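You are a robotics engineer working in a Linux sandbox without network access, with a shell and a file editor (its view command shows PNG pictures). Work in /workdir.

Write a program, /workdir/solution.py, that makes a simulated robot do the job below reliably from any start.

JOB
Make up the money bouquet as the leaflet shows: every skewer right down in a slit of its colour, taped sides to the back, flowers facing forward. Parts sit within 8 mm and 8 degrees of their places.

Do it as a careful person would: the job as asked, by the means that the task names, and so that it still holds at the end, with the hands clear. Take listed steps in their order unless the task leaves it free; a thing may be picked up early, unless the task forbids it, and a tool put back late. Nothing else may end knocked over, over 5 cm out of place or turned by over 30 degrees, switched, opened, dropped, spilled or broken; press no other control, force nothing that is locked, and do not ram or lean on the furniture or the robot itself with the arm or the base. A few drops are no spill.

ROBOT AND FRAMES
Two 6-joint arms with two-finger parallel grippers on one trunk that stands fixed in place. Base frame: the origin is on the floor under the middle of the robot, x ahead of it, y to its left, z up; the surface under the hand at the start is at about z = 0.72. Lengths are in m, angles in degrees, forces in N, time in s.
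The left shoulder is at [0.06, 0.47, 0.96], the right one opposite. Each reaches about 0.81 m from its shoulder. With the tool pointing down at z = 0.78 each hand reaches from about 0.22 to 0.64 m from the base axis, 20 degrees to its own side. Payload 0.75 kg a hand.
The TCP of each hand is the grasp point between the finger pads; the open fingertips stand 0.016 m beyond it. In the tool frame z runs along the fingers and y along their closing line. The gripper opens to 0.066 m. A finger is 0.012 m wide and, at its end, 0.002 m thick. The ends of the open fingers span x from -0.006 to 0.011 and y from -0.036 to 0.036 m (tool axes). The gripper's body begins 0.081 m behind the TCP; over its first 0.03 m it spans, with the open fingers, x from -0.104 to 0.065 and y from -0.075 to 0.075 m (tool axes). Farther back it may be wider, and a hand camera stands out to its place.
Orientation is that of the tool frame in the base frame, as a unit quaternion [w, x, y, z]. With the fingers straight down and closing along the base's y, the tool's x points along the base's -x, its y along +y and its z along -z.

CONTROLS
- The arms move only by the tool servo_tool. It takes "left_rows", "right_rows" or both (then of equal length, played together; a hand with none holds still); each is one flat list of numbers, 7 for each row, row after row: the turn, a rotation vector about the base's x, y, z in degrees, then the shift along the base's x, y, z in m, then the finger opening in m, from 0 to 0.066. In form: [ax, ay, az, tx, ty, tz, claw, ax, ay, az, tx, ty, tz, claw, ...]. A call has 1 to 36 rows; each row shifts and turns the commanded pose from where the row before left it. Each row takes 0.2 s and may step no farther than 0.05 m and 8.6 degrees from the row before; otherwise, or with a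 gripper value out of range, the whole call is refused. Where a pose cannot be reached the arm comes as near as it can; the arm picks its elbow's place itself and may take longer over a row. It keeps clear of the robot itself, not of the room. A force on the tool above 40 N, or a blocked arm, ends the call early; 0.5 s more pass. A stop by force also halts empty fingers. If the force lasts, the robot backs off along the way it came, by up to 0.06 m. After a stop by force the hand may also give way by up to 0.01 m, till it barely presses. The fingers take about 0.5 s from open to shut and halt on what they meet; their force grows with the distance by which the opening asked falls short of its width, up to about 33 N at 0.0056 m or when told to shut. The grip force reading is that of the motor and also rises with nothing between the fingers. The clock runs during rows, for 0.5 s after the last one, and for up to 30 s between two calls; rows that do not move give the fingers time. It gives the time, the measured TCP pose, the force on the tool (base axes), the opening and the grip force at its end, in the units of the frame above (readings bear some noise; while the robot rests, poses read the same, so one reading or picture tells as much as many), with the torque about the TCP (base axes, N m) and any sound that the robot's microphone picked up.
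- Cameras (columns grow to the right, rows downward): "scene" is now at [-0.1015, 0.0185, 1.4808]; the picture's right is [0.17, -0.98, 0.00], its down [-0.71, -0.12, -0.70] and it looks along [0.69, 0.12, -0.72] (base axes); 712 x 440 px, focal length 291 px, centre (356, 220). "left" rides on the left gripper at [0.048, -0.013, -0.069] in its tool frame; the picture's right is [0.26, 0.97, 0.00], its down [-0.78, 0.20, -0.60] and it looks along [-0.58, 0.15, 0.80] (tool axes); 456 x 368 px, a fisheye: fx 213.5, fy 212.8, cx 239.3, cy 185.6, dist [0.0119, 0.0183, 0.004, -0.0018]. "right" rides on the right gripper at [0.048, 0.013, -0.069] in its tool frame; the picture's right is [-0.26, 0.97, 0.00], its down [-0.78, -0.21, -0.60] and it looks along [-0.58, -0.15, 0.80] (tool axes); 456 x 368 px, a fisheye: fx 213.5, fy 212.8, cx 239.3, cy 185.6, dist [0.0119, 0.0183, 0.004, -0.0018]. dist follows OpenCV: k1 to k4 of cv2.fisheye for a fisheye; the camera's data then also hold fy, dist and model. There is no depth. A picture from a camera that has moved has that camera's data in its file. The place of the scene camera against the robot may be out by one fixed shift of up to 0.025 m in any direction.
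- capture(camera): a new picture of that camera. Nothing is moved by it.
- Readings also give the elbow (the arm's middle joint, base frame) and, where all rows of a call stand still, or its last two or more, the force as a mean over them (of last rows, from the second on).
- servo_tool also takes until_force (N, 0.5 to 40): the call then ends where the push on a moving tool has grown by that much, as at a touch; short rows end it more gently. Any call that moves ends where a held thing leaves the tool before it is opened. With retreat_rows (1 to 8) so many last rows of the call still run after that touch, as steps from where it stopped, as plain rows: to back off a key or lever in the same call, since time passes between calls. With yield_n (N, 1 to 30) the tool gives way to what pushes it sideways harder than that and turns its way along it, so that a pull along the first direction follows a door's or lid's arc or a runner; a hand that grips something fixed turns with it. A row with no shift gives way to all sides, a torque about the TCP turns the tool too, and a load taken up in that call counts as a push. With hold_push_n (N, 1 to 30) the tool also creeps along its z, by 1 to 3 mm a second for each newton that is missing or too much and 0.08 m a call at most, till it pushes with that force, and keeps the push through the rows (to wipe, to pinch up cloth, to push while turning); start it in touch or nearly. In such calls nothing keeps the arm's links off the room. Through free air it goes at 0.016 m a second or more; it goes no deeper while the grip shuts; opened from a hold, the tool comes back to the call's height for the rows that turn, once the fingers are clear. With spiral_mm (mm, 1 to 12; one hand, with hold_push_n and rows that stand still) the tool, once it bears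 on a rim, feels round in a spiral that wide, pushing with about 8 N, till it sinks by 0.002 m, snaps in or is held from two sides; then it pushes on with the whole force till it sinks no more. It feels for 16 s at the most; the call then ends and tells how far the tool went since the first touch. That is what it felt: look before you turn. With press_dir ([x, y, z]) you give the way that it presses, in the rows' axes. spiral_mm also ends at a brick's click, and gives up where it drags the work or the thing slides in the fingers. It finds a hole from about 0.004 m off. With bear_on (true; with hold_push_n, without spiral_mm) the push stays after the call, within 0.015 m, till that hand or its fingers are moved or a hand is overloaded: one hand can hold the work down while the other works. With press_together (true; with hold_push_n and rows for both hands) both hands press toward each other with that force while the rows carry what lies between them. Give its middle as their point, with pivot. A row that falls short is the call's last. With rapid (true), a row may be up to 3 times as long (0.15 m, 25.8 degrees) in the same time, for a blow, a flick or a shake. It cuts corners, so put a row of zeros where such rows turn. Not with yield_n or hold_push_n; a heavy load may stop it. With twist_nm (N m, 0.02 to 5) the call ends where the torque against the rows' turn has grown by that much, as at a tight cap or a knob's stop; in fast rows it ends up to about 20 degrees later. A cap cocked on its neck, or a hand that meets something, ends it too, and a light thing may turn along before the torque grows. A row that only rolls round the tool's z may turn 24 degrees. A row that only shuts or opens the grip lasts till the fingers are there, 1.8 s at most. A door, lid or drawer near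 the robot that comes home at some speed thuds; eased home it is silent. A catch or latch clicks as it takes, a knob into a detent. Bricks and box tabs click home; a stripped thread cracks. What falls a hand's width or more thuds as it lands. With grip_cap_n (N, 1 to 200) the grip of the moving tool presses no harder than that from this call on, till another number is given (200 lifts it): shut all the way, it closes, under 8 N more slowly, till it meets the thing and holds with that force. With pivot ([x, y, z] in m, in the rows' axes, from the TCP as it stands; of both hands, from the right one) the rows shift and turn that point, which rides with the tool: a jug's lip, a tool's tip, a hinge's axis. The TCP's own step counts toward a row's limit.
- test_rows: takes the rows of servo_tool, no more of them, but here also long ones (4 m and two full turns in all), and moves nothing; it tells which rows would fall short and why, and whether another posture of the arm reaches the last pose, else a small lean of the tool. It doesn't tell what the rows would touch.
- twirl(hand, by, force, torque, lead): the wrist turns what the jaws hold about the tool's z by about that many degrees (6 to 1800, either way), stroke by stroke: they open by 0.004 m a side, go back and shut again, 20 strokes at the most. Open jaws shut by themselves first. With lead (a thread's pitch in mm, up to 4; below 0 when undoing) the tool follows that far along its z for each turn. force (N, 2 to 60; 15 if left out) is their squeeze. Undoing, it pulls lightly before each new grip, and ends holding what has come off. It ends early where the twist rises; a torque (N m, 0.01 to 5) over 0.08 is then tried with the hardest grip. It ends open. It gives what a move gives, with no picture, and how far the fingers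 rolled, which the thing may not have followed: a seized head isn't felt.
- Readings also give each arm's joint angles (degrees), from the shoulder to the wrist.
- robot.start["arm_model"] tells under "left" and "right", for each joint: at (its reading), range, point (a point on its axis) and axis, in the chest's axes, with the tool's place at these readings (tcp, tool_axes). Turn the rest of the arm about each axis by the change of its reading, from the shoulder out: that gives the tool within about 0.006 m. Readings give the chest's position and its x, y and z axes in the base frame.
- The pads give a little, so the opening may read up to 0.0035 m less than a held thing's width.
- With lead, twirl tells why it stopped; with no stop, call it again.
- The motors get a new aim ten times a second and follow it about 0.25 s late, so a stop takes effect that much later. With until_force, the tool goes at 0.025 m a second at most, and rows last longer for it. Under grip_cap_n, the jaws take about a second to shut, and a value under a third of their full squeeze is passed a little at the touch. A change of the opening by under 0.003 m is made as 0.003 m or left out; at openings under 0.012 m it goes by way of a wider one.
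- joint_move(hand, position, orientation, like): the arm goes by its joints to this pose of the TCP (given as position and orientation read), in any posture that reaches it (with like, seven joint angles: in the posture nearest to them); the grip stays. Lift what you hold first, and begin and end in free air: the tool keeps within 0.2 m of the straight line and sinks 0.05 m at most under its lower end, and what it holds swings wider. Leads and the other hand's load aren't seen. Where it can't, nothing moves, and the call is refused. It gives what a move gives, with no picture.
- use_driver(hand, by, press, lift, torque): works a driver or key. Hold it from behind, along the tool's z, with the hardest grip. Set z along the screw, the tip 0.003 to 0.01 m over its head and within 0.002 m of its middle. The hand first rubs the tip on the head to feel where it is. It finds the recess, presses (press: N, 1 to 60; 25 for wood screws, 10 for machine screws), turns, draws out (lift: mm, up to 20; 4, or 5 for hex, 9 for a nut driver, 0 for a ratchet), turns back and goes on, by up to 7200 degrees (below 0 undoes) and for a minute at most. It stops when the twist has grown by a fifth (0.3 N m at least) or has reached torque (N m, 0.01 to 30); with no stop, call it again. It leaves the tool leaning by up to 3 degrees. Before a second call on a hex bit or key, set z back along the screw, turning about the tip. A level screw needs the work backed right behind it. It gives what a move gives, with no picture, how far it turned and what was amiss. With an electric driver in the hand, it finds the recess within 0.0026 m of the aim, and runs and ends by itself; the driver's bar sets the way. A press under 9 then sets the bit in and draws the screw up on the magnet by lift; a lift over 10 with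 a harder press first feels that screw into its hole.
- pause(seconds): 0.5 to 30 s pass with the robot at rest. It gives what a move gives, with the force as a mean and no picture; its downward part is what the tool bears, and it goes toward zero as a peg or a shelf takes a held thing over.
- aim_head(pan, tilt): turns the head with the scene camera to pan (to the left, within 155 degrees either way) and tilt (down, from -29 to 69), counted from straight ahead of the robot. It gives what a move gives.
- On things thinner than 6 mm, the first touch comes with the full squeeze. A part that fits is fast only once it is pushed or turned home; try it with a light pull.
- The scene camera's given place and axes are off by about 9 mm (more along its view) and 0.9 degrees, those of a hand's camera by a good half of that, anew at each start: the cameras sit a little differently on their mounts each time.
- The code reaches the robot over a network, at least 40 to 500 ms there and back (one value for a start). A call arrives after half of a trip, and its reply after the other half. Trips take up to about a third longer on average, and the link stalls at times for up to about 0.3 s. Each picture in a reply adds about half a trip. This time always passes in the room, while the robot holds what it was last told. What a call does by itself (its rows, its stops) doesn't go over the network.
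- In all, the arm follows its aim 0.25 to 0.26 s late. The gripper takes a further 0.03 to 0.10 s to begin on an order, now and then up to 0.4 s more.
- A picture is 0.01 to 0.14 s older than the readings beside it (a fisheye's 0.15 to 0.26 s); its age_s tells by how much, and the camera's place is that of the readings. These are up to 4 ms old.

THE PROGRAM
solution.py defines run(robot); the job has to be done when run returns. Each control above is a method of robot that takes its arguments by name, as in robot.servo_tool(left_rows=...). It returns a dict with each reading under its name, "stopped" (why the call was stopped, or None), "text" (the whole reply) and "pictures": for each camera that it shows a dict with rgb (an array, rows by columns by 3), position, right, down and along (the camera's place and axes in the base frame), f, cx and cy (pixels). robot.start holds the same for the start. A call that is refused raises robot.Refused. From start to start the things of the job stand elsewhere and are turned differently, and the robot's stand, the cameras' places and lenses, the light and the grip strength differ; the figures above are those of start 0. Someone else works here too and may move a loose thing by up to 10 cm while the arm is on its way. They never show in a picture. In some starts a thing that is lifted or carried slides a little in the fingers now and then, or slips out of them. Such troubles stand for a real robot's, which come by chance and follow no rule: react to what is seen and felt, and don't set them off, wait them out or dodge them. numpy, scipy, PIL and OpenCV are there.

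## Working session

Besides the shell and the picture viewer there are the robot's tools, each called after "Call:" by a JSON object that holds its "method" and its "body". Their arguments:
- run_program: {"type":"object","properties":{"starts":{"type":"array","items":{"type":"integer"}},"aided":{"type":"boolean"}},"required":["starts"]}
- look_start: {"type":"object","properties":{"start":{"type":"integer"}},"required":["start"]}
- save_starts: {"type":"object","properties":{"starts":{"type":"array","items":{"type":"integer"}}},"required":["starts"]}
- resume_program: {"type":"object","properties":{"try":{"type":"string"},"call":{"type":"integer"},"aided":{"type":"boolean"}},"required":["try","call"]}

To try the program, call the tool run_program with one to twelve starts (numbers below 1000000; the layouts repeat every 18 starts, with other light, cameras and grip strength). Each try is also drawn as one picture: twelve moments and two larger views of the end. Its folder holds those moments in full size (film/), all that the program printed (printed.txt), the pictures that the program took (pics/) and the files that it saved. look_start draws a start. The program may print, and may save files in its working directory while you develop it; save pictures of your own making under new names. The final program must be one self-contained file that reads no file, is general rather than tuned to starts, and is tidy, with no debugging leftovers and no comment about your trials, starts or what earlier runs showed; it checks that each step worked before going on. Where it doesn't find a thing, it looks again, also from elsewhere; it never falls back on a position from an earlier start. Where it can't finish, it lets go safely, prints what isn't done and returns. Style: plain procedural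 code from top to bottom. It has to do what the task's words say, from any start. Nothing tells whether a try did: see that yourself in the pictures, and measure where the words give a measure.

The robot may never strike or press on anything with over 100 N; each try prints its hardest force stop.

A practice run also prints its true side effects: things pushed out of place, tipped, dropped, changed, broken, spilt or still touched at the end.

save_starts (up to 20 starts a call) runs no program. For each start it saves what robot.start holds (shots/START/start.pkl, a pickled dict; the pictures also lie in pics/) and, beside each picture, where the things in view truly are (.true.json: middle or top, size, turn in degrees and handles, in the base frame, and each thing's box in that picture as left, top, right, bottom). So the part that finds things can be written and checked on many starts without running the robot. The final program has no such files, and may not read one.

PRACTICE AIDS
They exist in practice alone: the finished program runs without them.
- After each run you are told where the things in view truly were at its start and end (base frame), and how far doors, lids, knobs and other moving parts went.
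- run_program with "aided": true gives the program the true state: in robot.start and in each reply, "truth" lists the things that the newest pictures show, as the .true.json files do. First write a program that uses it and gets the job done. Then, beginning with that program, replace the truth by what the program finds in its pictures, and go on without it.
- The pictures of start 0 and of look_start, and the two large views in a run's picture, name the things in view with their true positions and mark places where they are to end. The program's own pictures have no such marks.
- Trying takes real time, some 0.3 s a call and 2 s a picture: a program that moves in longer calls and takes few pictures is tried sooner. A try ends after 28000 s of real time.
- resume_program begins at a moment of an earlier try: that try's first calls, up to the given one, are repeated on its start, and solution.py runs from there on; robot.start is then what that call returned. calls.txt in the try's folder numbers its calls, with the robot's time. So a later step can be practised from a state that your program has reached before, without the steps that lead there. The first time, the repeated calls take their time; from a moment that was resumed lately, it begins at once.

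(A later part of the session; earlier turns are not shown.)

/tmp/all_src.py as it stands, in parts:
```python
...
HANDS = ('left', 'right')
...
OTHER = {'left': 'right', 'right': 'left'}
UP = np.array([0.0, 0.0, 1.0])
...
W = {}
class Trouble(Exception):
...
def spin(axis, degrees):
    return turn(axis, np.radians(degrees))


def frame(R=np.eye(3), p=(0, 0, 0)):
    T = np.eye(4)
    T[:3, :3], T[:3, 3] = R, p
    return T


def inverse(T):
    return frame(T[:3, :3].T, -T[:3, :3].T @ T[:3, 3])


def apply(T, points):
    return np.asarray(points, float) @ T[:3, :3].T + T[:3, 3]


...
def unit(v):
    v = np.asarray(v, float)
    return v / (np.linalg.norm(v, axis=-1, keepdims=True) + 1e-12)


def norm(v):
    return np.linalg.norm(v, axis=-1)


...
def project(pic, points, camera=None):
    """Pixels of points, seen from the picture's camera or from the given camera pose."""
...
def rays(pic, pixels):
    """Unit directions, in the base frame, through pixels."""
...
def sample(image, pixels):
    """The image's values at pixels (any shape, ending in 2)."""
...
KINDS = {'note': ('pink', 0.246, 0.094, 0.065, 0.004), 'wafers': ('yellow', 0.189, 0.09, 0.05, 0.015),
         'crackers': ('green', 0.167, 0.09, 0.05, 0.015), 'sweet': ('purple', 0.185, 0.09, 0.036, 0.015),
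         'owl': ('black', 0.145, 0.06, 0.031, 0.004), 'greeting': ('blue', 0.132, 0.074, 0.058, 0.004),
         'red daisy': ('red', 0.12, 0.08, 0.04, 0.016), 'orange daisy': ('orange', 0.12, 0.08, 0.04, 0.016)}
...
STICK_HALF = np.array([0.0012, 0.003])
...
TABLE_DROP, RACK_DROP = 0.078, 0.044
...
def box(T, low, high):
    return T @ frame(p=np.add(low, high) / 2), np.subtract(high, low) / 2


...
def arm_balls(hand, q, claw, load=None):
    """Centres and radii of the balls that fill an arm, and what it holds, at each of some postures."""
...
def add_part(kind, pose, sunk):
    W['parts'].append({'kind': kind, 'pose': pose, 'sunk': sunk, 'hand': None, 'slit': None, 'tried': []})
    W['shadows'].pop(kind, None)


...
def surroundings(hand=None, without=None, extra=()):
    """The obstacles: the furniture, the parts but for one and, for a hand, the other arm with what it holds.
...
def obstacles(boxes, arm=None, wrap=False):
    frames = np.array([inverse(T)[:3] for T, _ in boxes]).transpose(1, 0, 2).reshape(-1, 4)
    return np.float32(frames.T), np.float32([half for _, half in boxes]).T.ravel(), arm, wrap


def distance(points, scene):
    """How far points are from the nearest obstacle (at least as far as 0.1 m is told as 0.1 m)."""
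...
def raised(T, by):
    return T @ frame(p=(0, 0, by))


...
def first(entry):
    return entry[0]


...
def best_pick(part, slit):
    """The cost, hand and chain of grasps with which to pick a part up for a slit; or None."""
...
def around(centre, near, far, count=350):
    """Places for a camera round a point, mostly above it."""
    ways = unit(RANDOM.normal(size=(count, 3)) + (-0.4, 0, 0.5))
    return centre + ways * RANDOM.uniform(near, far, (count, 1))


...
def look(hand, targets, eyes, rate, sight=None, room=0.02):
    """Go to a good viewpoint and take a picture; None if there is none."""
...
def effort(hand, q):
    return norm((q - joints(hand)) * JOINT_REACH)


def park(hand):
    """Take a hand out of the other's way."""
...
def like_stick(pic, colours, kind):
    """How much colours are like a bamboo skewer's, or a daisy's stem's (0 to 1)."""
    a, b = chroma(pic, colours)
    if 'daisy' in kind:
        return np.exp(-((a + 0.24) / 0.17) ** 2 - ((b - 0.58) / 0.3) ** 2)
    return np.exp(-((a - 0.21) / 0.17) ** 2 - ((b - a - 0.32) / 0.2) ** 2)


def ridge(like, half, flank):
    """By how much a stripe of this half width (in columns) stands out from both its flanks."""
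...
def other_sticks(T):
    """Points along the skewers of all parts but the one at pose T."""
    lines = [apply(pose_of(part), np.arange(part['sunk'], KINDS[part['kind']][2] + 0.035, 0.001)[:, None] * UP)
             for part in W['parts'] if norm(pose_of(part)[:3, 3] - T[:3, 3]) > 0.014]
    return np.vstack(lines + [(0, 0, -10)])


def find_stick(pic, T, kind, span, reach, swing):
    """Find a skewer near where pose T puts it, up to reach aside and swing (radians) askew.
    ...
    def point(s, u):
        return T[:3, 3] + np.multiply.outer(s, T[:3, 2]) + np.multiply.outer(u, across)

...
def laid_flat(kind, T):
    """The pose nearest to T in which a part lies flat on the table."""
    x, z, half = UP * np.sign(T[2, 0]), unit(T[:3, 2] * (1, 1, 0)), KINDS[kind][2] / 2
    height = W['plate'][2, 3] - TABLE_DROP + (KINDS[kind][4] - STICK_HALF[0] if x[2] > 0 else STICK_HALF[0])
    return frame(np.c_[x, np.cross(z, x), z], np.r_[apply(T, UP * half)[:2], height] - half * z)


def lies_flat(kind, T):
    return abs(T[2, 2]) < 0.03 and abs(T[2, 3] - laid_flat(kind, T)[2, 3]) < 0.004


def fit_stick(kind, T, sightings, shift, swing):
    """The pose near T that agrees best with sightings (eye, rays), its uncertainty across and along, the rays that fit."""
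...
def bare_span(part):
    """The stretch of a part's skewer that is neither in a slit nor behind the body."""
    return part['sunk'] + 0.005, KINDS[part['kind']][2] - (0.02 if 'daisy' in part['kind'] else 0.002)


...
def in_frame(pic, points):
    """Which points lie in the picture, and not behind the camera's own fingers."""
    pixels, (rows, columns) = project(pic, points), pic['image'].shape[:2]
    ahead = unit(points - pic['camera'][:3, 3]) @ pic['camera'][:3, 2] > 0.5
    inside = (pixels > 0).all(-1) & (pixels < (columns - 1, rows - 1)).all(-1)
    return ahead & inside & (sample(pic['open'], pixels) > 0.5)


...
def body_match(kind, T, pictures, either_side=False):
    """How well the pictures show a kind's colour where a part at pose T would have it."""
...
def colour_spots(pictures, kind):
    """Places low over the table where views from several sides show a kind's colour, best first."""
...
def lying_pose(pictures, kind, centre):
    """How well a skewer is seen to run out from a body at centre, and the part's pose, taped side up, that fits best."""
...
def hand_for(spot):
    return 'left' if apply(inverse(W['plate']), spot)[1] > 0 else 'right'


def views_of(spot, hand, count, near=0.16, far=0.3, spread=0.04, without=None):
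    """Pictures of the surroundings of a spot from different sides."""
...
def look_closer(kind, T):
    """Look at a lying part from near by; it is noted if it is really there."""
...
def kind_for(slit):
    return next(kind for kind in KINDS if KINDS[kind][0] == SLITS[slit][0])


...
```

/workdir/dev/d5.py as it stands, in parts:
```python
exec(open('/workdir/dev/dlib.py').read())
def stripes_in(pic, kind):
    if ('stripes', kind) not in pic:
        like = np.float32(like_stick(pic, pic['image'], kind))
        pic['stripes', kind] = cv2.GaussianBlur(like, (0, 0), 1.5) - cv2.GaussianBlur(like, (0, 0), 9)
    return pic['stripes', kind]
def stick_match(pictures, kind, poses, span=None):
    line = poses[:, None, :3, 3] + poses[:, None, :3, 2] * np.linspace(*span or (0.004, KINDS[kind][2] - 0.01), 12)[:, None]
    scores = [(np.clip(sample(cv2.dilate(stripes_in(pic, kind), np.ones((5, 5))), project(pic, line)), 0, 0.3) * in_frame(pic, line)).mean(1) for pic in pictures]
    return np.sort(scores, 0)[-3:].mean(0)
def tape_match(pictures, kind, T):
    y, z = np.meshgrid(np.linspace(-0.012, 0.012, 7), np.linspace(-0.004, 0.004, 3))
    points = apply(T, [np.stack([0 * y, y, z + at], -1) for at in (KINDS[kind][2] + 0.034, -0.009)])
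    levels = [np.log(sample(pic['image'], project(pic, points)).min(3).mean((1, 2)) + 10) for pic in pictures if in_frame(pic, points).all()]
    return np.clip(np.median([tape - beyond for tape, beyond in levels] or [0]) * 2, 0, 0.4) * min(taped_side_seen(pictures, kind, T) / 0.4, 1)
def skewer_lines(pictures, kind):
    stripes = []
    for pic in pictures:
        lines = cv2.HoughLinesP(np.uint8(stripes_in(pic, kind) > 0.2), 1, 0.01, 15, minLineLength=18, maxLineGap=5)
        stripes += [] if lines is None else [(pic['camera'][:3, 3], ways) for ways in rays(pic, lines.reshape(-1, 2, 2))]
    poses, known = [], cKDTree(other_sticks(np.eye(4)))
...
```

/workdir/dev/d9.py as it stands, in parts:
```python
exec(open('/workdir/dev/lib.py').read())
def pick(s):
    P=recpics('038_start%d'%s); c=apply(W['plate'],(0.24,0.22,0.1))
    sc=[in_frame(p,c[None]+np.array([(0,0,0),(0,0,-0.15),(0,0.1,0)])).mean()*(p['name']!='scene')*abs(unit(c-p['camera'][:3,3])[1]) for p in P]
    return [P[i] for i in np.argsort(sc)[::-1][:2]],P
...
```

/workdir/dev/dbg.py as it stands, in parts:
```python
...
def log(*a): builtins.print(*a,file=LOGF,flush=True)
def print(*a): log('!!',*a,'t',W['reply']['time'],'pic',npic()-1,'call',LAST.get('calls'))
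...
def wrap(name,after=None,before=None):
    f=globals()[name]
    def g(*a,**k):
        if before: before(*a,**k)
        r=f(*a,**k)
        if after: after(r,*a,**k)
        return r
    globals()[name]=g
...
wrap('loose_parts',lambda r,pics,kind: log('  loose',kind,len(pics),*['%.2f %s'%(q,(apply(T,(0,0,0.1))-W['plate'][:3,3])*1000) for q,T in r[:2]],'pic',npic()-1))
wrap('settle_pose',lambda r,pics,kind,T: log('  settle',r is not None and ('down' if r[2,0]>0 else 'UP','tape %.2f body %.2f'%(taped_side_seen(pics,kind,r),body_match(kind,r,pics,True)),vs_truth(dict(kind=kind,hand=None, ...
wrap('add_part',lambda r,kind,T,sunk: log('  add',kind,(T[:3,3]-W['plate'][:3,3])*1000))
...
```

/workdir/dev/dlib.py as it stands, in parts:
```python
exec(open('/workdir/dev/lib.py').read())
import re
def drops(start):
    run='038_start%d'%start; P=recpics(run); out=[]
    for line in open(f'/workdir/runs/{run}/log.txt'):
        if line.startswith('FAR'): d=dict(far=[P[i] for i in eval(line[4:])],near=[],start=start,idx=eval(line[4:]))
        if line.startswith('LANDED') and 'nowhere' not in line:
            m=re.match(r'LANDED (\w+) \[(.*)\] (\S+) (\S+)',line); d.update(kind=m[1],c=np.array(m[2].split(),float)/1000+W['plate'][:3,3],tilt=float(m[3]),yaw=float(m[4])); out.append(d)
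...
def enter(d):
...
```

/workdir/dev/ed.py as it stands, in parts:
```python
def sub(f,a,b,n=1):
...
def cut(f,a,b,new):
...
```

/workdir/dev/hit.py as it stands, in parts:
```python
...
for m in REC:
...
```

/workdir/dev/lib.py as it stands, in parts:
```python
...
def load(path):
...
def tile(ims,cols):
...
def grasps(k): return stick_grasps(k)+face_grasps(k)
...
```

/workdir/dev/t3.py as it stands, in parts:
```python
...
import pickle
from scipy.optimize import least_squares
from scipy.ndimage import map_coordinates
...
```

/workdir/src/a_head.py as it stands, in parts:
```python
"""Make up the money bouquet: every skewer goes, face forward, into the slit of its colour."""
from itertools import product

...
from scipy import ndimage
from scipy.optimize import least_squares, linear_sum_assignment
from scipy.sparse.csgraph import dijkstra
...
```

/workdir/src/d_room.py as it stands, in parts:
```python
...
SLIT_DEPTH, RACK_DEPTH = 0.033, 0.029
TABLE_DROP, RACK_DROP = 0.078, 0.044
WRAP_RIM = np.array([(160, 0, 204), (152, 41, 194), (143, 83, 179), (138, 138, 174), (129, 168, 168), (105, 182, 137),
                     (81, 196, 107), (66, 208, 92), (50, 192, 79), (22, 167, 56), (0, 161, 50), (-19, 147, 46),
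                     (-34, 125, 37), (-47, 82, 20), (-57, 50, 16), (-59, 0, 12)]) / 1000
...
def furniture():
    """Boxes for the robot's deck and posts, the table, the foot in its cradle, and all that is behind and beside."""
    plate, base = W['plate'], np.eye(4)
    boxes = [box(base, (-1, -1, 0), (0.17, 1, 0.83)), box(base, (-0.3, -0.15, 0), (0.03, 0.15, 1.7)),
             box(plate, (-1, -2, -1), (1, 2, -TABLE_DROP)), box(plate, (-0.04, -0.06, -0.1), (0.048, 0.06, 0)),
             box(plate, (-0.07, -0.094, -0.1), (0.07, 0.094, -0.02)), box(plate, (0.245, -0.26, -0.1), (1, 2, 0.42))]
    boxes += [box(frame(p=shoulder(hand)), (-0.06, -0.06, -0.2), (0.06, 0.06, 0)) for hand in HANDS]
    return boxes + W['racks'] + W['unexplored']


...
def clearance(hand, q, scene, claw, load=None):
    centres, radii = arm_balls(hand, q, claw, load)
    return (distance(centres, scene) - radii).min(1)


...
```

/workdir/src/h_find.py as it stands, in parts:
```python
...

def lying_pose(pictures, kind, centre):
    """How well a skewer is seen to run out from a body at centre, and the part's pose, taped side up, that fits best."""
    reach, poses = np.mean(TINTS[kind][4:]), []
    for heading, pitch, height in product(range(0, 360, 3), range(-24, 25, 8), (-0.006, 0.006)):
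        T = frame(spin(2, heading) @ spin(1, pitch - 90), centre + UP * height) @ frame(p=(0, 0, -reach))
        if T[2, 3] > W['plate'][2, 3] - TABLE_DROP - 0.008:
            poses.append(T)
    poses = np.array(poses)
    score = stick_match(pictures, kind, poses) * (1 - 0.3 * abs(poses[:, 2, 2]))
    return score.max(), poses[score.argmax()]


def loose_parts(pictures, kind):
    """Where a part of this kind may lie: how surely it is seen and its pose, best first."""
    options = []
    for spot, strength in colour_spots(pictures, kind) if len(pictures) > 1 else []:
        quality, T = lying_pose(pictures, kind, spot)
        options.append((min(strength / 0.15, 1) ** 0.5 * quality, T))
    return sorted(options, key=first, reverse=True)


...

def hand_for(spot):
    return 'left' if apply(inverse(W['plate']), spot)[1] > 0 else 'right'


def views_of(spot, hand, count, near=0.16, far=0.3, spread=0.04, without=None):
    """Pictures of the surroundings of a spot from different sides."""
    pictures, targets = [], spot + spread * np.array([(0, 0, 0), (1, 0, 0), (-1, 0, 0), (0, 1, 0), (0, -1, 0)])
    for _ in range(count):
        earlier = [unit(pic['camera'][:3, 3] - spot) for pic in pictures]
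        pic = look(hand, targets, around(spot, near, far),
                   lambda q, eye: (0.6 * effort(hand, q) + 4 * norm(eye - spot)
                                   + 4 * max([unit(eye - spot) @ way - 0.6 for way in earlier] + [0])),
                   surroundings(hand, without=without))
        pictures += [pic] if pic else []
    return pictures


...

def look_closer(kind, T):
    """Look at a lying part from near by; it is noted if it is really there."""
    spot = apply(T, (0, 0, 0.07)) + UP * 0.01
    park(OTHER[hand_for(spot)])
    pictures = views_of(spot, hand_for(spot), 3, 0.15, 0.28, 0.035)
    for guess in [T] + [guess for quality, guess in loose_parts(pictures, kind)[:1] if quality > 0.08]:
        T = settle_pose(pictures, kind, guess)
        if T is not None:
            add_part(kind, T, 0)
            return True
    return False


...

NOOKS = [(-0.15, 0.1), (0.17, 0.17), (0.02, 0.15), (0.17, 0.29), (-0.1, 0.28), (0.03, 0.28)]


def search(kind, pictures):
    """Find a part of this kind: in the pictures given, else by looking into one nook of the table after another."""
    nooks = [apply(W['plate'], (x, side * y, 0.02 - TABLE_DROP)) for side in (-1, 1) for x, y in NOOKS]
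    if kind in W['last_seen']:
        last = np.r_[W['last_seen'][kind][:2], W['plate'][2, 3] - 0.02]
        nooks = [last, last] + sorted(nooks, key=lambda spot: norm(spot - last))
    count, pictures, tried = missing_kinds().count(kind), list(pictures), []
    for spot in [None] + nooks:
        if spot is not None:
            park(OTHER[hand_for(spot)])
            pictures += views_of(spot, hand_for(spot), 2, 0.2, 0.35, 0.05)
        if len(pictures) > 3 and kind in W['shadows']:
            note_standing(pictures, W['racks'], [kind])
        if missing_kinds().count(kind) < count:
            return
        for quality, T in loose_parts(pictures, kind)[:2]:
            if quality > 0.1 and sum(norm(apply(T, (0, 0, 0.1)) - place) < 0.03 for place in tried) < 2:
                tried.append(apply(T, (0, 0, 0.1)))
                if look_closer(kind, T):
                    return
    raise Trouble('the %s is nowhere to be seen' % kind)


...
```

```bash
cd /workdir; grep -h -o "row [0-9]* (row [0-9]*: [a-z' ]*" runs/03[5-8]_*/log.txt | sed 's/.*: //' | sort | uniq -c; for r in $(grep -l "would meet" runs/03[5-8]_*/log.txt | cut -d/ -f2); do echo $r; grep -E "STOPPED" runs/$r/log.txt | cut -c1-130; python3 dev/hit.py $r | grep stop; done | cut -c1-170 | grep -v "^pic 97\|^pic 199" | head -70
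```

```text
      8 the arm would meet the other arm
     16 the arm would meet the robot's body
035_start12
STOPPED 541.2 servo_tool None ['row 1 (row 1: the arm would meet the other arm; short by 0.009 m and 1.0 degrees)'] call 229
STOPPED 542.3 servo_tool None ['row 1 (row 1: the arm would meet the other arm; short by 0.034 m and 3.0 degrees)'] call 230
STOPPED 557.4 servo_tool None ['row 1 (row 1: the arm would meet the other arm; short by 0.031 m and 3.0 degrees)'] call 238
STOPPED 558.4 servo_tool None ['row 1 (row 1: the arm would meet the other arm; short by 0.018 m and 2.0 degrees)'] call 239
STOPPED 560.8 servo_tool None ['row 1 (row 1: the arm would meet the other arm; short by 0.021 m and 2.0 degrees)'] call 241
STOPPED 2205.5 servo_tool stopped in row 2 (left hand): the held thing left the tool; the commanded pose is now the measured one [
STOPPED 2285.1 servo_tool None ["row 12 (row 12: the arm would meet the robot's body; short by 0.003 m and 1.0 degrees)"] call 109
STOPPED 2289.1 servo_tool None ["row 5 (row 5: the arm would meet the robot's body; short by 0.008 m and 1.0 degrees)"] call 1095
STOPPED 2296.2 servo_tool None ["row 12 (row 12: the arm would meet the robot's body; short by 0.014 m and 3.0 degrees)"] call 109
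STOPPED 2346.0 servo_tool None ["row 2 (row 2: the arm would meet the robot's body; short by 0.004 m and 0.0 degrees)"] call 1119
STOPPED 2402.5 servo_tool stopped in row 1 (right hand): the force on the tool passed its limit at 40 N (the readings are from aft
STOPPED 2462.4 servo_tool None ["row 2 (row 2: the arm would meet the robot's body; short by 0.005 m and 0.0 degrees)"] call 1171
STOPPED 2515.8 servo_tool None ["row 6 (row 6: the arm would meet the robot's body; short by 0.005 m and 0.0 degrees)"] call 1191
STOPPED 3211.1 servo_tool stopped in row 8 (left hand): the force on the tool passed its limit at 40 N (the readings are from afte
STOPPED 3493.7 servo_tool stopped in row 14 (right hand): the held thing left the tool; the commanded pose is now the measured one
pic 45 r stop q [ 62.  53.  60. -65.  57.  97.] tcp [39. -1. 69.] wrap:22 b13[52. 21. 61.] f0:50 b6[-258. -241.  292.]
pic 45 r stop q [ 62.  53.  60. -65.  57.  97.] tcp [38. -1. 69.] wrap:22 b13[52. 21. 61.] f0:50 b6[-258. -241.  292.]
pic 45 r stop q [ 63.  55.  60. -66.  57.  98.] tcp [32.  0. 45.] wrap:14 b64[-64.  15.  42.] f3:27 b15[41. 22. 29.]
pic 45 r stop q [ 63.  55.  60. -66.  57.  98.] tcp [32.  0. 45.] wrap:14 b64[-64.  15.  42.] f3:27 b15[41. 22. 29.]
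pic 45 r stop q [ 64.  56.  60. -65.  57.  98.] tcp [24.  1. 30.] wrap:6 b64[-72.  16.  30.] f3:12 b15[32. 22. 14.]
pic 149 r stop q [ 74.  51.  65. -16.  48.  48.] tcp [-177.   74.  -19.] f0:12 b64[-249.   40.   37.] wrap:12 b64[-249.   40.   37.]
pic 149 r stop q [ 73.  51.  64. -16.  49.  47.] tcp [-175.   76.  -18.] f0:15 b64[-246.   41.   39.] wrap:15 b64[-246.   41.   39.]
pic 149 r stop q [ 74.  52.  64. -17.  47.  48.] tcp [-173.   83.  -16.] f0:16 b64[-245.   46.   38.] wrap:16 b64[-245.   46.   38.]
pic 230 l stop q [  10.   36.   69. -140.  -55.    6.] tcp [181. 251. 139.] f5:29 b64[206. 324. 198.] f0:50 b6[-164.  417.  367.]
pic 257 r stop q [ 26.  19. 112.  40.  29.   3.] tcp [   4. -225.   59.] wrap:28 b13[  11. -199.   57.] note4:45 b57[  -3. -214.  167.]
035_start17
STOPPED 728.6 servo_tool None ["row 5 (row 5: the arm would meet the robot's body; short by 0.004 m and 3.0 degrees)"] call 291
pic 52 r stop q [  74.   41.  100. -127.   38.  130.] tcp [-124.  200.   37.] f0:25 b63[-231.  181.   46.] wrap:25 b63[-231.  181.   46.]
035_start29
STOPPED 887.7 servo_tool None ['row 1 (row 1: the arm would meet the other arm; short by 0.01 m and 1.0 degrees)'] call 353
STOPPED 889.7 servo_tool None ['row 1 (row 1: the arm would meet the other arm; short by 0.014 m and 1.0 degrees)'] call 355
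STOPPED 892.0 servo_tool None ['row 1 (row 1: the arm would meet the other arm; short by 0.016 m and 2.0 degrees)'] call 357
STOPPED 1683.0 servo_tool None ["row 7 (row 7: the arm would meet the robot's body; short by 0.007 m and 0.0 degrees)"] call 715
STOPPED 1934.1 servo_tool stopped in row 9 (right hand): the held thing left the tool; the commanded pose is now the measured one 
STOPPED 3071.7 servo_tool stopped in row 1 (right hand): the held thing left the tool; the commanded pose is now the measured one 
STOPPED 3401.0 servo_tool stopped in row 4 (right hand): the held thing left the tool; the commanded pose is now the measured one 
STOPPED 3455.7 servo_tool stopped in row 5 (right hand): the held thing left the tool; the commanded pose is now the measured one 
STOPPED 3621.7 servo_tool stopped in row 5 (right hand): the held thing left the tool; the commanded pose is now the measured one 
STOPPED 3678.6 servo_tool stopped in row 1 (right hand): the held thing left the tool; the commanded pose is now the measured one 
pic 64 r stop q [ 51.  58.  52. -53.  56.  68.] tcp [26. 28. 32.] note0:1 b10[39.  4. 29.] f3:9 b15[31. 45. 11.]
pic 64 r stop q [ 51.  58.  52. -53.  56.  67.] tcp [26. 27. 32.] note0:0 b10[39.  4. 28.] f3:8 b15[31. 45. 11.]
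pic 64 r stop q [ 50.  58.  53. -52.  56.  67.] tcp [26. 26. 27.] note0:-1 b10[38.  2. 23.] f3:3 b15[30. 43.  5.]
pic 111 l stop q [  67.   27.  138. -145.   41. -165.] tcp [-251.  211.  -12.] f0:12 b64[-343.  240.    1.] wrap:12 b64[-343.  240.    1.]
pic 238 r stop q [ 60.  37.  58. -15.  61.  57.] tcp [-139.  122.  163.] f0:50 b6[-368. -185.  363.] f1:50 b6[-368. -185.  363.]
pic 240 r stop q [ 65.  34.  69. -29.  54.  85.] tcp [-161.  122.  142.] f0:50 b6[-389. -185.  374.] f1:50 b6[-389. -185.  374.]
pic 248 r stop q [  64.   30.   76.  -31.   43. -117.] tcp [-156.  124.  149.] f0:50 b6[-392. -200.  387.] f1:50 b6[-392. -200.  387.]
036_start35
STOPPED 1996.5 servo_tool None ["row 10 (row 10: the arm would meet the robot's body; short by 0.015 m and 5.0 degrees)"] call 943
pic 127 r stop q [ -52.  -33.  158. -121.  -83.  -24.] tcp [-187. -309.  174.] f7:30 b57[-271. -377.  165.] f0:50 b6[-445. -251.  445.]
036_start36
STOPPED 921.4 servo_tool stopped in row 10 (left hand): the held thing left the tool; the commanded pose is now the measured one [
STOPPED 1112.2 servo_tool stopped in row 27 (left hand): the force on the tool passed its limit at 49 N (the readings are from aft
STOPPED 1118.3 servo_tool stopped in row 8 (left hand): the force on the tool passed its limit at 49 N (the readings are from afte
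STOPPED 1126.2 servo_tool stopped in row 14 (left hand): the force on the tool passed its limit at 48 N (the readings are from aft
STOPPED 1934.5 servo_tool stopped in row 34 (left hand): the force on the tool passed its limit at 55 N (the readings are from aft
STOPPED 3089.3 servo_tool stopped in row 5 (right hand): the force on the tool passed its limit at 40 N (the readings are from aft
STOPPED 3197.0 servo_tool None ["row 15 (row 15: the arm would meet the robot's body; short by 0.005 m and 4.0 degrees)"] call 153
STOPPED 3202.9 servo_tool None ["row 6 (row 6: the arm would meet the robot's body; short by 0.016 m and 2.0 degrees)"] call 1538
STOPPED 3211.1 servo_tool None ["row 11 (row 11: the arm would meet the robot's body; short by 0.014 m and 5.0 degrees)"] call 154
pic 292 r stop q [ 39.  29. 131.  53. -40. -19.] tcp [ -31. -300.   -4.] greetingNone:0 b25[ -29. -276.   -2.] f8:22 b12[ -23. -323.  -20.]
pic 302 r stop q [ 42.  19. 147. 139.  29.   4.] tcp [-214. -213.  -15.] f0:9 b52[-295. -262.   37.] wrap:9 b52[-295. -262.   37.]
pic 302 r stop q [ 42.  17. 148. 144.  29.  11.] tcp [-210. -222.  -12.] f0:15 b52[-294. -258.   46.] wrap:15 b52[-294. -258.   46.]
pic 302 r stop q [ 44.  16. 147. 140.  32.   7.] tcp [-219. -192.   10.] f0:17 b52[-301. -247.   56.] wrap:17 b52[-301. -247.   56.]
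036_start39
STOPPED 609.5 servo_tool None ["row 3 (row 3: the arm would meet the robot's body; short by 0.021 m and 3.0 degrees)"] call 261
STOPPED 618.7 servo_tool None ["row 18 (row 18: the arm would meet the robot's body; short by 0.006 m and 1.0 degrees)"] call 264
pic 47 r stop q [  73.   33.  123. -135.   58.  134.] tcp [-169.   93.   57.] f0:26 b63[-275.   81.   41.] wrap:26 b63[-275.   81.   41.]
pic 47 r stop q [  74.   33.  121. -135.   61.  133.] tcp [-171.  111.   73.] f0:28 b63[-276.   98.   50.] wrap:28 b63[-276.   98.   50.]
036_start41
```

```bash
cd /workdir; cat > dev/d10.py <<'E'
exec(open('/workdir/dev/lib.py').read())
import re
for f in sorted(glob.glob('/workdir/runs/0[23]*/log.txt')):
    L=open(f).read().split('\n'); flags=[]
    for i,l in enumerate(L):
        if l.endswith(' STOP'): flags.append(next((x for x in L[i::-1] if x.startswith('STOPPED')),''))
    if not any("robot's body" in x for x in flags): continue
    REC,w=pickle.load(open(f.replace('log.txt','rec.pkl'),'rb')); W.update(w)
    M=[m for m in REC if m[0]=='move' and not m[-1]]
    if len(M)!=len(flags): continue
    for m,x in zip(M,flags):
        if "robot's body" in x:
            c,r=arm_balls(m[1],m[5],0.03); c=c[0]; d=distance(c,obstacles([box(np.eye(4),(-1,-1,0),(0.17,1,0.83))]))-r; d[:10]=1; i=d.argmin()
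            print(f[14:25],m[1][0],np.degrees(m[5]).round(),'d %.0f'%(d[i]*1000),i,(c[i]*1000).round(),r[i])
E
python3 dev/d10.py
```

```text
031_start3/ r [ 62.  31. 143.  21. -52. 121.] d 10 58 [ 195. -180.  790.] 0.015
035_start12 r [ 76.  51.  66. -18.  47.  47.] d -3 64 [182.  58. 833.] 0.016
035_start12 r [ 75.  52.  64. -18.  48.  46.] d 0 64 [185.  60. 834.] 0.016
035_start12 r [ 76.  52.  64. -19.  46.  47.] d 0 64 [186.  65. 833.] 0.016
035_start17 r [  76.   41.  100. -130.   36.  131.] d 5 63 [187.  51. 840.] 0.015
035_start29 l [  68.   28.  137. -150.   42. -167.] d 3 64 [189. 147. 800.] 0.016
036_start35 r [ -51.  -33.  159. -124.  -85.  -22.] d 63 67 [ 177. -514. 1028.] 0.037
036_start36 r [ 43.  19. 147. 139.  28.   1.] d 5 52 [ 189. -247.  834.] 0.015
036_start36 r [ 42.  18. 148. 144.  28.   8.] d 8 52 [ 190. -242.  842.] 0.015
036_start36 r [ 45.  16. 147. 139.  31.   4.] d 11 52 [ 184. -230.  852.] 0.015
036_start39 r [  75.   33.  123. -138.   56.  131.] d 6 63 [191. -48. 832.] 0.015
036_start39 r [  76.   34.  120. -138.   59.  130.] d 8 63 [190. -31. 841.] 0.015
```

```bash
cd /workdir; cat dev/ed.py; cat > /tmp/e.py <<'E'
exec(open('/workdir/dev/ed.py').read())
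sub('a_head',"from itertools import product","from itertools import combinations, product")
sub('a_head',"least_squares, linear_sum_assignment","least_squares")
sub('d_room',"""box(plate, (-0.07, -0.094, -0.1), (0.07, 0.094, -0.02)), box(plate, (0.245, -0.26, -0.1), (1, 2, 0.42))]""",
"""box(plate, (-0.07, -0.094, -0.1), (0.07, 0.094, -0.02)), box(plate, (0.19, -0.24, -0.1), (1, 2, 0.2)),
             box(plate, (0.23, -0.24, 0), (1, 2, 0.42))]""")
sub('d_room',"box(base, (-1, -1, 0), (0.17, 1, 0.83))","box(base, (-1, -1, 0), DECK_CORNER)")
sub('d_room',"TABLE_DROP, RACK_DROP = 0.078, 0.044\n","TABLE_DROP, RACK_DROP = 0.078, 0.044\nDECK_CORNER = np.array([0.17, 1, 0.83])\n")
sub('d_room',"""    centres, radii = arm_balls(hand, q, claw, load)
    return (distance(centres, scene) - radii).min(1)
""","""    \"\"\"How far an arm is from the obstacles at each of some postures.\"\"\"
    centres, radii = arm_balls(hand, q, claw, load)
    # The robot keeps clear of its deck by its own readings, which lack the joints' offsets.
    read, sizes = arm_balls(hand, q - W['offset'][hand], claw)
    deck = (norm(np.maximum(read - DECK_CORNER, 0)) - sizes).min(1) - 0.013
    return np.minimum((distance(centres, scene) - radii).min(1), 3 * deck)
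""")
cut('h_find',"def stick_match(","def lying_pose(",'''def stripes_in(pic, kind):
    """A map of the narrow stripes in a picture that have the colour of this kind's skewer."""
    if ('stripes', kind) not in pic:
        like = np.float32(like_stick(pic, pic['image'], kind))
        pic['stripes', kind] = cv2.GaussianBlur(like, (0, 0), 1.5) - cv2.GaussianBlur(like, (0, 0), 9)
    return pic['stripes', kind]


def stick_match(pictures, kind, poses, span=None):
    """How well the best few pictures show a skewer where each of some poses would have its bare stretch, or this span."""
    line = poses[:, None, :3, 3] + poses[:, None, :3, 2] * np.linspace(*span or (0.004, KINDS[kind][2] - 0.01), 12)[:, None]
    scores = []
    for pic in pictures:
        stripes = np.clip(cv2.dilate(stripes_in(pic, kind), np.ones((5, 5))), 0, 0.3)
        scores.append((sample(stripes, project(pic, line)) * in_frame(pic, line)).mean(1))
    return np.sort(scores, 0)[-3:].mean(0)


''')
cut('h_find',"def loose_parts(","def hand_for(",'''def found_by_head(pictures, kind):
    """How surely, and at which poses, a lying daisy is seen."""
    options = []
    for spot, strength in colour_spots(pictures, kind):
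        quality, T = lying_pose(pictures, kind, spot)
        options.append((min(strength / 0.15, 1) ** 0.5 * quality, T))
    return options


def skewer_lines(pictures, kind):
    """The ends of the lines over the table that straight stripes in two pictures could both show, but for known skewers."""
    eyes, ways = [], []
    for pic in pictures:
        lines = cv2.HoughLinesP(np.uint8(stripes_in(pic, kind) > 0.2), 1, 0.01, 15, minLineLength=18, maxLineGap=5)
        for line in () if lines is None else lines:
            eyes.append(pic['camera'][:3, 3])
            ways.append(rays(pic, line.reshape(2, 2)))
    eyes, ways = np.reshape(eyes, (-1, 3)), np.reshape(ways, (-1, 2, 3))
    normals = unit(np.cross(ways[:, 0], ways[:, 1]))
    slant = np.einsum('iek,jk->ije', ways, normals)
    far = ((eyes - eyes[:, None]) * normals).sum(2, keepdims=True) / np.where(abs(slant) > 0.15, slant, np.inf)
    ends = (eyes[:, None, None] + ways[:, None] * far[..., None])[(far > 0.08).all(2)]
    spots, length = apply(inverse(W['plate']), ends), norm(ends[:, 1] - ends[:, 0])
    in_reach = ((spots > (-0.27, -0.42, -0.09)) & (spots < (0.25, 0.37, 0.2))).all(2).any(1)
    ends = ends[in_reach & (spots[..., 2] > -0.1).all(1) & (length > 0.02) & (length < 0.22)]
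    return ends[np.median(cKDTree(other_sticks(np.eye(4))).query(np.linspace(ends[:, 0], ends[:, 1], 5))[0], 0) > 0.007]


def taped_side_seen(pictures, kind, T):
    """Whether the skewer is seen to run on over the body of a lying part."""
    y, z = np.meshgrid(np.linspace(-0.012, 0.012, 25), KINDS[kind][2] + np.linspace(0.007, 0.019, 7))
    points, signs = apply(T, np.stack([0 * y, y, z], -1)), []
    for pic in pictures:
        if in_frame(pic, points).all():
            like = like_stick(pic, sample(pic['image'], project(pic, points)), kind).mean(0)
            signs.append((like / 2 if 'daisy' in kind else ridge(like, 3, 4))[6:-6].max())
    return np.median(signs or [0]) > 0.125


def tape_match(kind, T, pictures):
    """How well the pictures show the pale tape where a part at pose T would have it, and not beyond its point."""
    y, z = np.meshgrid(np.linspace(-0.012, 0.012, 7), np.linspace(-0.004, 0.004, 3))
    points = apply(T, [np.stack([0 * y, y, z + height], -1) for height in (KINDS[kind][2] + 0.034, -0.009)])
    levels = [np.log(sample(pic['image'], project(pic, points)).min(3).mean((1, 2)) + 10)
              for pic in pictures if in_frame(pic, points).all()]
    return np.clip(2 * np.median([tape - beyond for tape, beyond in levels] or [0]), 0, 0.4) * taped_side_seen(pictures, kind, T)


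def found_by_skewer(pictures, kind):
    """How surely, and at which poses, a fallen part is seen."""
    ends, options = skewer_lines(pictures, kind), []
    ends = np.concatenate([ends, ends[:, ::-1]])
    along, poses = unit(ends[:, 1] - ends[:, 0]), np.tile(np.eye(4), (len(ends), 1, 1))
    across = unit(np.cross(along, UP))
    poses[:, :3] = np.stack([np.cross(across, along), across, along, ends[:, 0]], -1)
    score = stick_match(pictures, kind, poses) - 0.5 * stick_match(pictures, kind, poses, (-0.02, -0.008))
    while len(options) < 30 and score.max(initial=0) > 0.12:
        T = poses[score.argmax()]
        body = max(body_match(kind, T @ frame(spin(2, roll)), pictures, True) for roll in (-45, 0, 45, 90))
        options.append((score.max() * max(body, tape_match(kind, T, pictures)) ** 0.5, T))
        score[norm(ends[:, 0] - T[:3, 3]) + 0.1 * norm(along - T[:3, 2]) < 0.012] = 0
    return options


def loose_parts(pictures, kind):
    """Where a part of this kind may lie: how surely it is seen and its pose, best first."""
    if len(pictures) < 2:
        return []
    return sorted(found_by_head(pictures, kind) if 'daisy' in kind else found_by_skewer(pictures[-9:], kind), key=first)[::-1]


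def agreement(kind, T, pictures):
    """How alike the pictures make the body of a part look if it is at pose T."""
    _, length, body, width, thickness = KINDS[kind]
    y, z = np.meshgrid(np.linspace(-0.65, 0.65, 31) * width, np.arange(body, length, 0.002))
    points, pairs = apply(T, np.stack([0 * y + STICK_HALF[0] - thickness / 2, y, z], -1)), [(0, 0.3)]
    views = [(cv2.GaussianBlur(sample(pic['image'], project(pic, points)), (0, 0), 1), in_frame(pic, points),
              unit(pic['camera'][:3, 3] - points[0, 15]) @ T[:3, 0]) for pic in pictures]
    for (a, seen_a, facing_a), (b, seen_b, facing_b) in combinations(views, 2):
        both = seen_a & seen_b
        if facing_a * facing_b > 0 and both.mean() > 0.3:
            a, b = [unit((view[both] - view[both].mean(0)).ravel()) for view in (a, b)]
            pairs.append((a @ b, facing_a * facing_b * both.mean()))
    return np.average([alike for alike, _ in pairs], weights=[weight for _, weight in pairs])


''')
E
python3 /tmp/e.py; grep -n "def sub\|def cut" -A6 dev/ed.py | head -0
```

```text
def sub(f,a,b,n=1):
    f='/workdir/src/'+f if '/' not in f else f
    s=open(f).read(); assert s.count(a)>=1,(f,a); assert n==0 or s.count(a)==1,('many',f,a); open(f,'w').write(s.replace(a,b))
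def cut(f,a,b,new):
    f='/workdir/src/'+f if '/' not in f else f
    s=open(f).read(); i=s.index(a); j=s.index(b,i) if b else len(s); open(f,'w').write(s[:i]+new+s[j:])Traceback (most recent call last):
  File "/tmp/e.py", line 2, in <module>
    sub('a_head',"from itertools import product","from itertools import combinations, product")
    ~~~^^^^^^^^^^^^^^^^^^^^^^^^^^^^^^^^^^^^^^^^^^^^^^^^^^^^^^^^^^^^^^^^^^^^^^^^^^^^^^^^^^^^^^^^
  File "<string>", line 3, in sub
FileNotFoundError: [Errno 2] No such file or directory: '/workdir/src/a_head'
```

```bash
cd /workdir; sed -i "s|f='/workdir/src/'+f if '/' not in f else f|f='/workdir/src/'+f.replace('.py','')+'.py' if '/' not in f else f|" dev/ed.py; python3 /tmp/e.py; cat > /tmp/e.py <<'E'
exec(open('/workdir/dev/ed.py').read())
cut('h_find',"def taped_side_seen(","def tape_match(",'''def sides_agree(kind, T, pictures):
    """Whether the pictures bear out which is the taped side at pose T: there the skewer runs on over the body."""
    y, z = np.meshgrid(np.linspace(-0.012, 0.012, 25), KINDS[kind][2] + np.linspace(0.007, 0.019, 7))
    points, votes = apply(T, np.stack([0 * y, y, z], -1)), 0
    for pic in pictures:
        if in_frame(pic, points).all():
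            like = like_stick(pic, sample(pic['image'], project(pic, points)), kind).mean(0)
            skewer = (like / 0.25 if 'daisy' in kind else ridge(like, 3, 4) / 0.125)[6:-6].max()
            votes += np.clip(skewer - 1, -1, 1) * (unit(pic['camera'][:3, 3] - points[3, 12]) @ T[:3, 0])
    return votes > 0


''')
sub('h_find',"0, 0.4) * taped_side_seen(pictures, kind, T)","0, 0.4) * sides_agree(kind, T, pictures)")
cut('h_find',"def views_of(","def look_closer(",'''def views_of(spot, hand, count, near, far, spread, without=None):
    """Pictures of the surroundings of a spot from different sides, and rather from above."""
    def rate(q, eye):
        way = unit(eye - spot)
        return (0.6 * effort(hand, q) + 4 * norm(eye - spot) + 3 * max(0.55 - way[2], 0)
                + 4 * max([way @ unit(pic['camera'][:3, 3] - spot) - 0.6 for pic in pictures] + [0]))

    pictures, targets = [], spot + spread * np.array([(0, 0, 0), (1, 0, 0), (-1, 0, 0), (0, 1, 0), (0, -1, 0)])
    for _ in range(count):
        pic = look(hand, targets, around(spot, near, far), rate, surroundings(hand, without=without))
        pictures += [pic] if pic else []
    return pictures


def settle_pose(pictures, kind, T):
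    """A lying part's pose, refined on its skewer and with the right side up; None if the pictures do not bear it out."""
    span, daisy = bare_span({'kind': kind, 'sunk': 0}), 'daisy' in kind
    for reach, swing in ((0.014, 0.3), (0.005, 0.08)):
        sightings = [(pic['camera'][:3, 3], find_stick(pic, T, kind, span, reach, swing)) for pic in pictures]
        sightings = [(eye, ways) for eye, ways in sightings if ways]
        if len(sightings) < 2:
            return None
        T, _, along, agreeing = fit_stick(kind, T, sightings, reach / 2, swing / 2)
        if daisy or along > 0.002:
            # The point may be hidden: the body's colour tells, too, how far along its line the part lies.
            slides = np.arange(-10, 11) * 0.003
            T = raised(T, max(slides, key=lambda s: (body_match(kind, raised(T, s), pictures, True) + 0.01) * (1 - 8 * abs(s))))
    for step in (10, 4):
        if not sides_agree(kind, T, pictures):
            T = T @ frame(spin(2, 180))
        if not daisy:
            rolls = np.arange(-8, 9) * step
            T = T @ frame(spin(2, max(rolls, key=lambda roll: agreement(kind, T @ frame(spin(2, roll)), pictures) - abs(roll) / 400)))
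    if body_match(kind, T, pictures, True) < 0.12 and (daisy or tape_match(kind, T, pictures) < 0.12):
        return None
    flat, _, _, fitting = fit_stick(kind, laid_flat(kind, T), sightings, 0.01, 0.1)
    return flat if len(fitting) >= len(agreeing) and lies_flat(kind, flat) and abs(flat[2, 3] - T[2, 3]) < 0.02 else T


''')
sub('h_find',"""    spot = apply(T, (0, 0, 0.07)) + UP * 0.01
    park(OTHER[hand_for(spot)])
    pictures = views_of(spot, hand_for(spot), 3, 0.15, 0.28, 0.035)
""","""    spot = apply(T, (0, 0, 0.07)) + UP * 0.01
    park(OTHER[hand_for(spot)])
    pictures = views_of(spot, hand_for(spot), 3 if 'daisy' in kind else 4, 0.15, 0.28, 0.035)
""")
sub('h_find',"""NOOKS = [(-0.15, 0.1), (0.17, 0.17), (0.02, 0.15), (0.17, 0.29), (-0.1, 0.28), (0.03, 0.28)]
""","""# Places to look at on either side: on the table in front of, behind and under the wrap, about the rack, and in the wrap.
NOOKS = np.array([(-0.15, 0.1, -0.058), (0.15, 0.17, -0.058), (0.02, 0.15, -0.058), (0.16, 0.29, -0.058),
                  (-0.1, 0.28, -0.035), (0.03, 0.28, -0.035), (-0.01, 0.06, 0.04)])
""")
sub('h_find',"""    nooks = [apply(W['plate'], (x, side * y, 0.02 - TABLE_DROP)) for side in (-1, 1) for x, y in NOOKS]
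    if kind in W['last_seen']:
        last = np.r_[W['last_seen'][kind][:2], W['plate'][2, 3] - 0.02]
        nooks = [last, last] + sorted(nooks, key=lambda spot: norm(spot - last))
""","""    nooks = list(apply(W['plate'], np.vstack([NOOKS * (1, -1, 1), NOOKS])))
    if kind in W['last_seen']:
        last = np.r_[W['last_seen'][kind][:2], W['plate'][2, 3] - 0.02]
        nooks = [last] + sorted(nooks, key=lambda spot: norm(spot - last))
""")
sub('h_find',"pictures += views_of(spot, hand_for(spot), 2, 0.2, 0.35, 0.05)","pictures += views_of(spot, hand_for(spot), 3, 0.2, 0.35, 0.06)")
sub('/workdir/dev/dbg.py',"'tape %.2f body %.2f'%(taped_side_seen(pics,kind,r),","'roll %.0f body %.2f'%(np.degrees(np.arcsin(r[2,1])),")
E
python3 /tmp/e.py; cat > dev/d11.py <<'E'
exec(open('/workdir/dev/dlib.py').read())
W['grasps']={k:grasps(k) for k in KINDS}
def mid(kind,T): return apply(T,(0.0012-KINDS[kind][4]/2,0,KINDS[kind][1]/2))
for s in map(int,sys.argv[1:]):
    for d in drops(s):
        enter(d); P=d['near']; k=d['kind']
        r=[o for o in loose_parts(d['far'],k)[:5]+loose_parts(P,k)[:5] if norm(mid(k,o[1])-d['c'])<0.025]
        if not r or len(P)<2: print(s,k,'not found'); continue
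        T=settle_pose(P,k,r[0][1])
        if T is None: print(s,k,'unsettled'); continue
        add_part(k,T,0); part=W['parts'][-1]; W.pop('routes',None); W['bound_for']={h:[] for h in HANDS}
        slit=next(i for i in range(12) if kind_for(i)==k and all(p['slit']!=i for p in W['parts'])); t=time.time(); pick=best_pick(part,slit)
        print(s,k,((d['c']-W['plate'][:3,3])*1000).round(),'err',((mid(k,T)-d['c'])*1000).round(),'tilt',d['tilt'],round(np.degrees(np.arccos(T[2,2]))),'yaw',d['yaw'],round(np.degrees(np.arctan2(-T[1,1],-T[0,1]))),'roll %.0f'%np.degrees(np.arcsin(T[2,1])),pick and (pick[1],round(float(pick[0]),1),' > '.join(map(gname,pick[2]))),'%.0fs'%(time.time()-t),flush=True)
E
export OPENBLAS_NUM_THREADS=1; python3 dev/d11.py 52 53 54 55 56 > /tmp/a.txt 2>&1 & python3 dev/d11.py 57 58 59 60 > /tmp/b.txt 2>&1; wait; cat /tmp/a.txt /tmp/b.txt
```

```text
52 note [-7. 59. 30.] err [-2.  5.  2.] tilt 75.0 74 yaw -12.0 -10 roll -10 ('left', 3.6, 'front(s74,p15,u) > face(s151,a15,f) > front(s49,p35,u)') 8s
52 note [-178.  120.  -75.] err [-0. -3. -3.] tilt 90.0 90 yaw 27.0 27 roll 0 ('left', 4.5, 'tips(s15,p10,f)<0,0> > face(s151,a15,f) > front(s49,p35,u)') 6s
52 crackers [-157.    9.  -75.] err [ 1. -3. -3.] tilt 86.0 86 yaw -113.0 -113 roll -10 ('right', 4.1, 'tips(s15,p150,u)<32,0> > front(s68,p20,u)') 5s
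52 owl not found
52 greeting [-130. -106.  -75.] err [-1. -0. -1.] tilt 90.0 90 yaw -156.0 -156 roll -0 ('right', 3.4, 'tips(s31,p170,u)<0,0> > front(s60,p30,u)') 5s
53 note not found
53 note not found
53 crackers not found
54 note not found
54 crackers [  51. -318.  -36.] err [-2. -3. -1.] tilt 90.0 90 yaw -17.0 -17 roll 0 ('right', 2.1, 'edge(s18,p-40,u) > front(s63,p25,u)') 4s
55 note [-192.  204.  -75.] err [-4. -3. -3.] tilt 90.0 90 yaw 24.0 24 roll -0 ('right', 3.8, 'tips(s15,p-30,u)<0,0> > front(s49,p40,u)') 5s
55 note not found
55 wafers [ 10. -80.  36.] err [1. 3. 0.] tilt 75.0 76 yaw 158.0 160 roll 14 ('right', 2.8, 'face(s156,a30,f) > edge(s18,p-40,u) > front(s58,p30,u)') 6s
55 crackers [-140.  -77.  -71.] err [-0.  2. -2.] tilt 91.0 90 yaw -56.0 -55 roll -0 ('right', 3.8, 'tips(s39,p170,f)<0,0> > front(s68,p20,u)') 5s
55 greeting [-127.  -34.  -66.] err [-1. -1. -1.] tilt 80.0 81 yaw 47.0 48 roll -0 ('right', 4.5, 'tips(s55,p-180,f)<-15,0> > edge(s22,p-60,f) > front(s57,p35,u)') 5s
56 note not found
56 sweet [  91. -264.  -36.] err [-1. -1. -2.] tilt 90.0 91 yaw 81.0 81 roll 0 ('right', 3.1, 'edge(s38,p-0,f) > face(s152,a165,u) > front(s58,p30,u)') 4s
56 greeting [-167.  -91.  -75.] err [-1.  2. -2.] tilt 90.0 90 yaw -77.0 -78 roll -0 ('right', 3.2, 'tips(s31,p-180,u)<0,0> > front(s60,p30,u)') 4s
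57 note [-136.  160.  -71.] err [-3.  0. -7.] tilt 87.0 90 yaw 66.0 65 roll 0 ('left', 3.6, 'tips(s71,p-170,u)<15,0> > front(s49,p25,u)') 7s
57 note [-113.  139.  -55.] err [-3.  1. -1.] tilt 80.0 78 yaw 172.0 171 roll 0 ('left', 2.7, 'edge(s82,p160,u) > front(s44,p25,u)') 6s
57 note [-39. 333. -52.] err [-4. -4.  2.] tilt 96.0 91 yaw -110.0 -105 roll -1 ('left', 4.4, 'tips(s15,p150,u)<32,0> > front(s54,p30,u)') 5s
57 sweet [   0. -233.  -35.] err [-5. -1. -0.] tilt 90.0 90 yaw 118.0 117 roll 20 ('right', 5.2, 'tips(s55,p20,f)<-15,0> > edge(s18,p-180,u) > front(s58,p30,u)') 4s
58 note [-99.  40. -50.] err [-3. -3. -1.] tilt 97.0 97 yaw -27.0 -27 roll -24 ('right', 3.2, 'edge(s42,p-0,u) > face(s151,a15,f) > front(s49,p35,u)') 7s
58 sweet [-42. -64.  19.] err [-4. -1.  0.] tilt 97.0 97 yaw 110.0 110 roll 24 ('left', 2.0, 'edge(s18,p-140,u) > front(s68,p20,u)') 6s
58 greeting [-69. 144. -68.] err [-4. -1. -1.] tilt 89.0 87 yaw -55.0 -54 roll -16 ('left', 3.2, 'tips(s15,p-30,u)<0,0> > front(s57,p35,u)') 5s
59 note not found
59 note [-11. 285. -34.] err [-5. -1. -2.] tilt 110.0 110 yaw 23.0 23 roll 3 ('left', 3.3, 'edge(s42,p-0,f) > face(s151,a15,f) > front(s49,p35,u)') 6s
59 crackers [-197. -208.  -68.] err [-6. -2. -6.] tilt 89.0 88 yaw -41.0 -39 roll -0 ('right', 6.3, 'tips(s63,p10,u)<0,0> > face(s134,a30,f) > edge(s18,p-40,u) > front(s58,p30,u)') 4s
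59 sweet [  23. -107.   45.] err [-5.  0.  0.] tilt 62.0 62 yaw -134.0 -129 roll 27 ('right', 4.1, 'tips(s71,p10,u)<0,0> > edge(s18,p-180,u) > front(s58,p30,u)') 7s
60 note [-158.   41.  -46.] err [-0. -3. -2.] tilt 111.0 113 yaw 68.0 71 roll -10 ('left', 2.2, 'edge(s42,p40,f)') 7s
60 note [-15. -92.  36.] err [-1. -3.  0.] tilt 73.0 74 yaw -173.0 -172 roll 5 ('right', 2.7, 'face(s151,a15,f) > front(s49,p40,u)') 8s
60 wafers [-60.  29.  23.] err [18. -9. -6.] tilt 102.0 104 yaw -113.0 -110 roll -14 ('left', 1.5, 'edge(s18,p-40,u) > front(s58,p30,u)') 6s
60 owl not found
60 greeting not found
```

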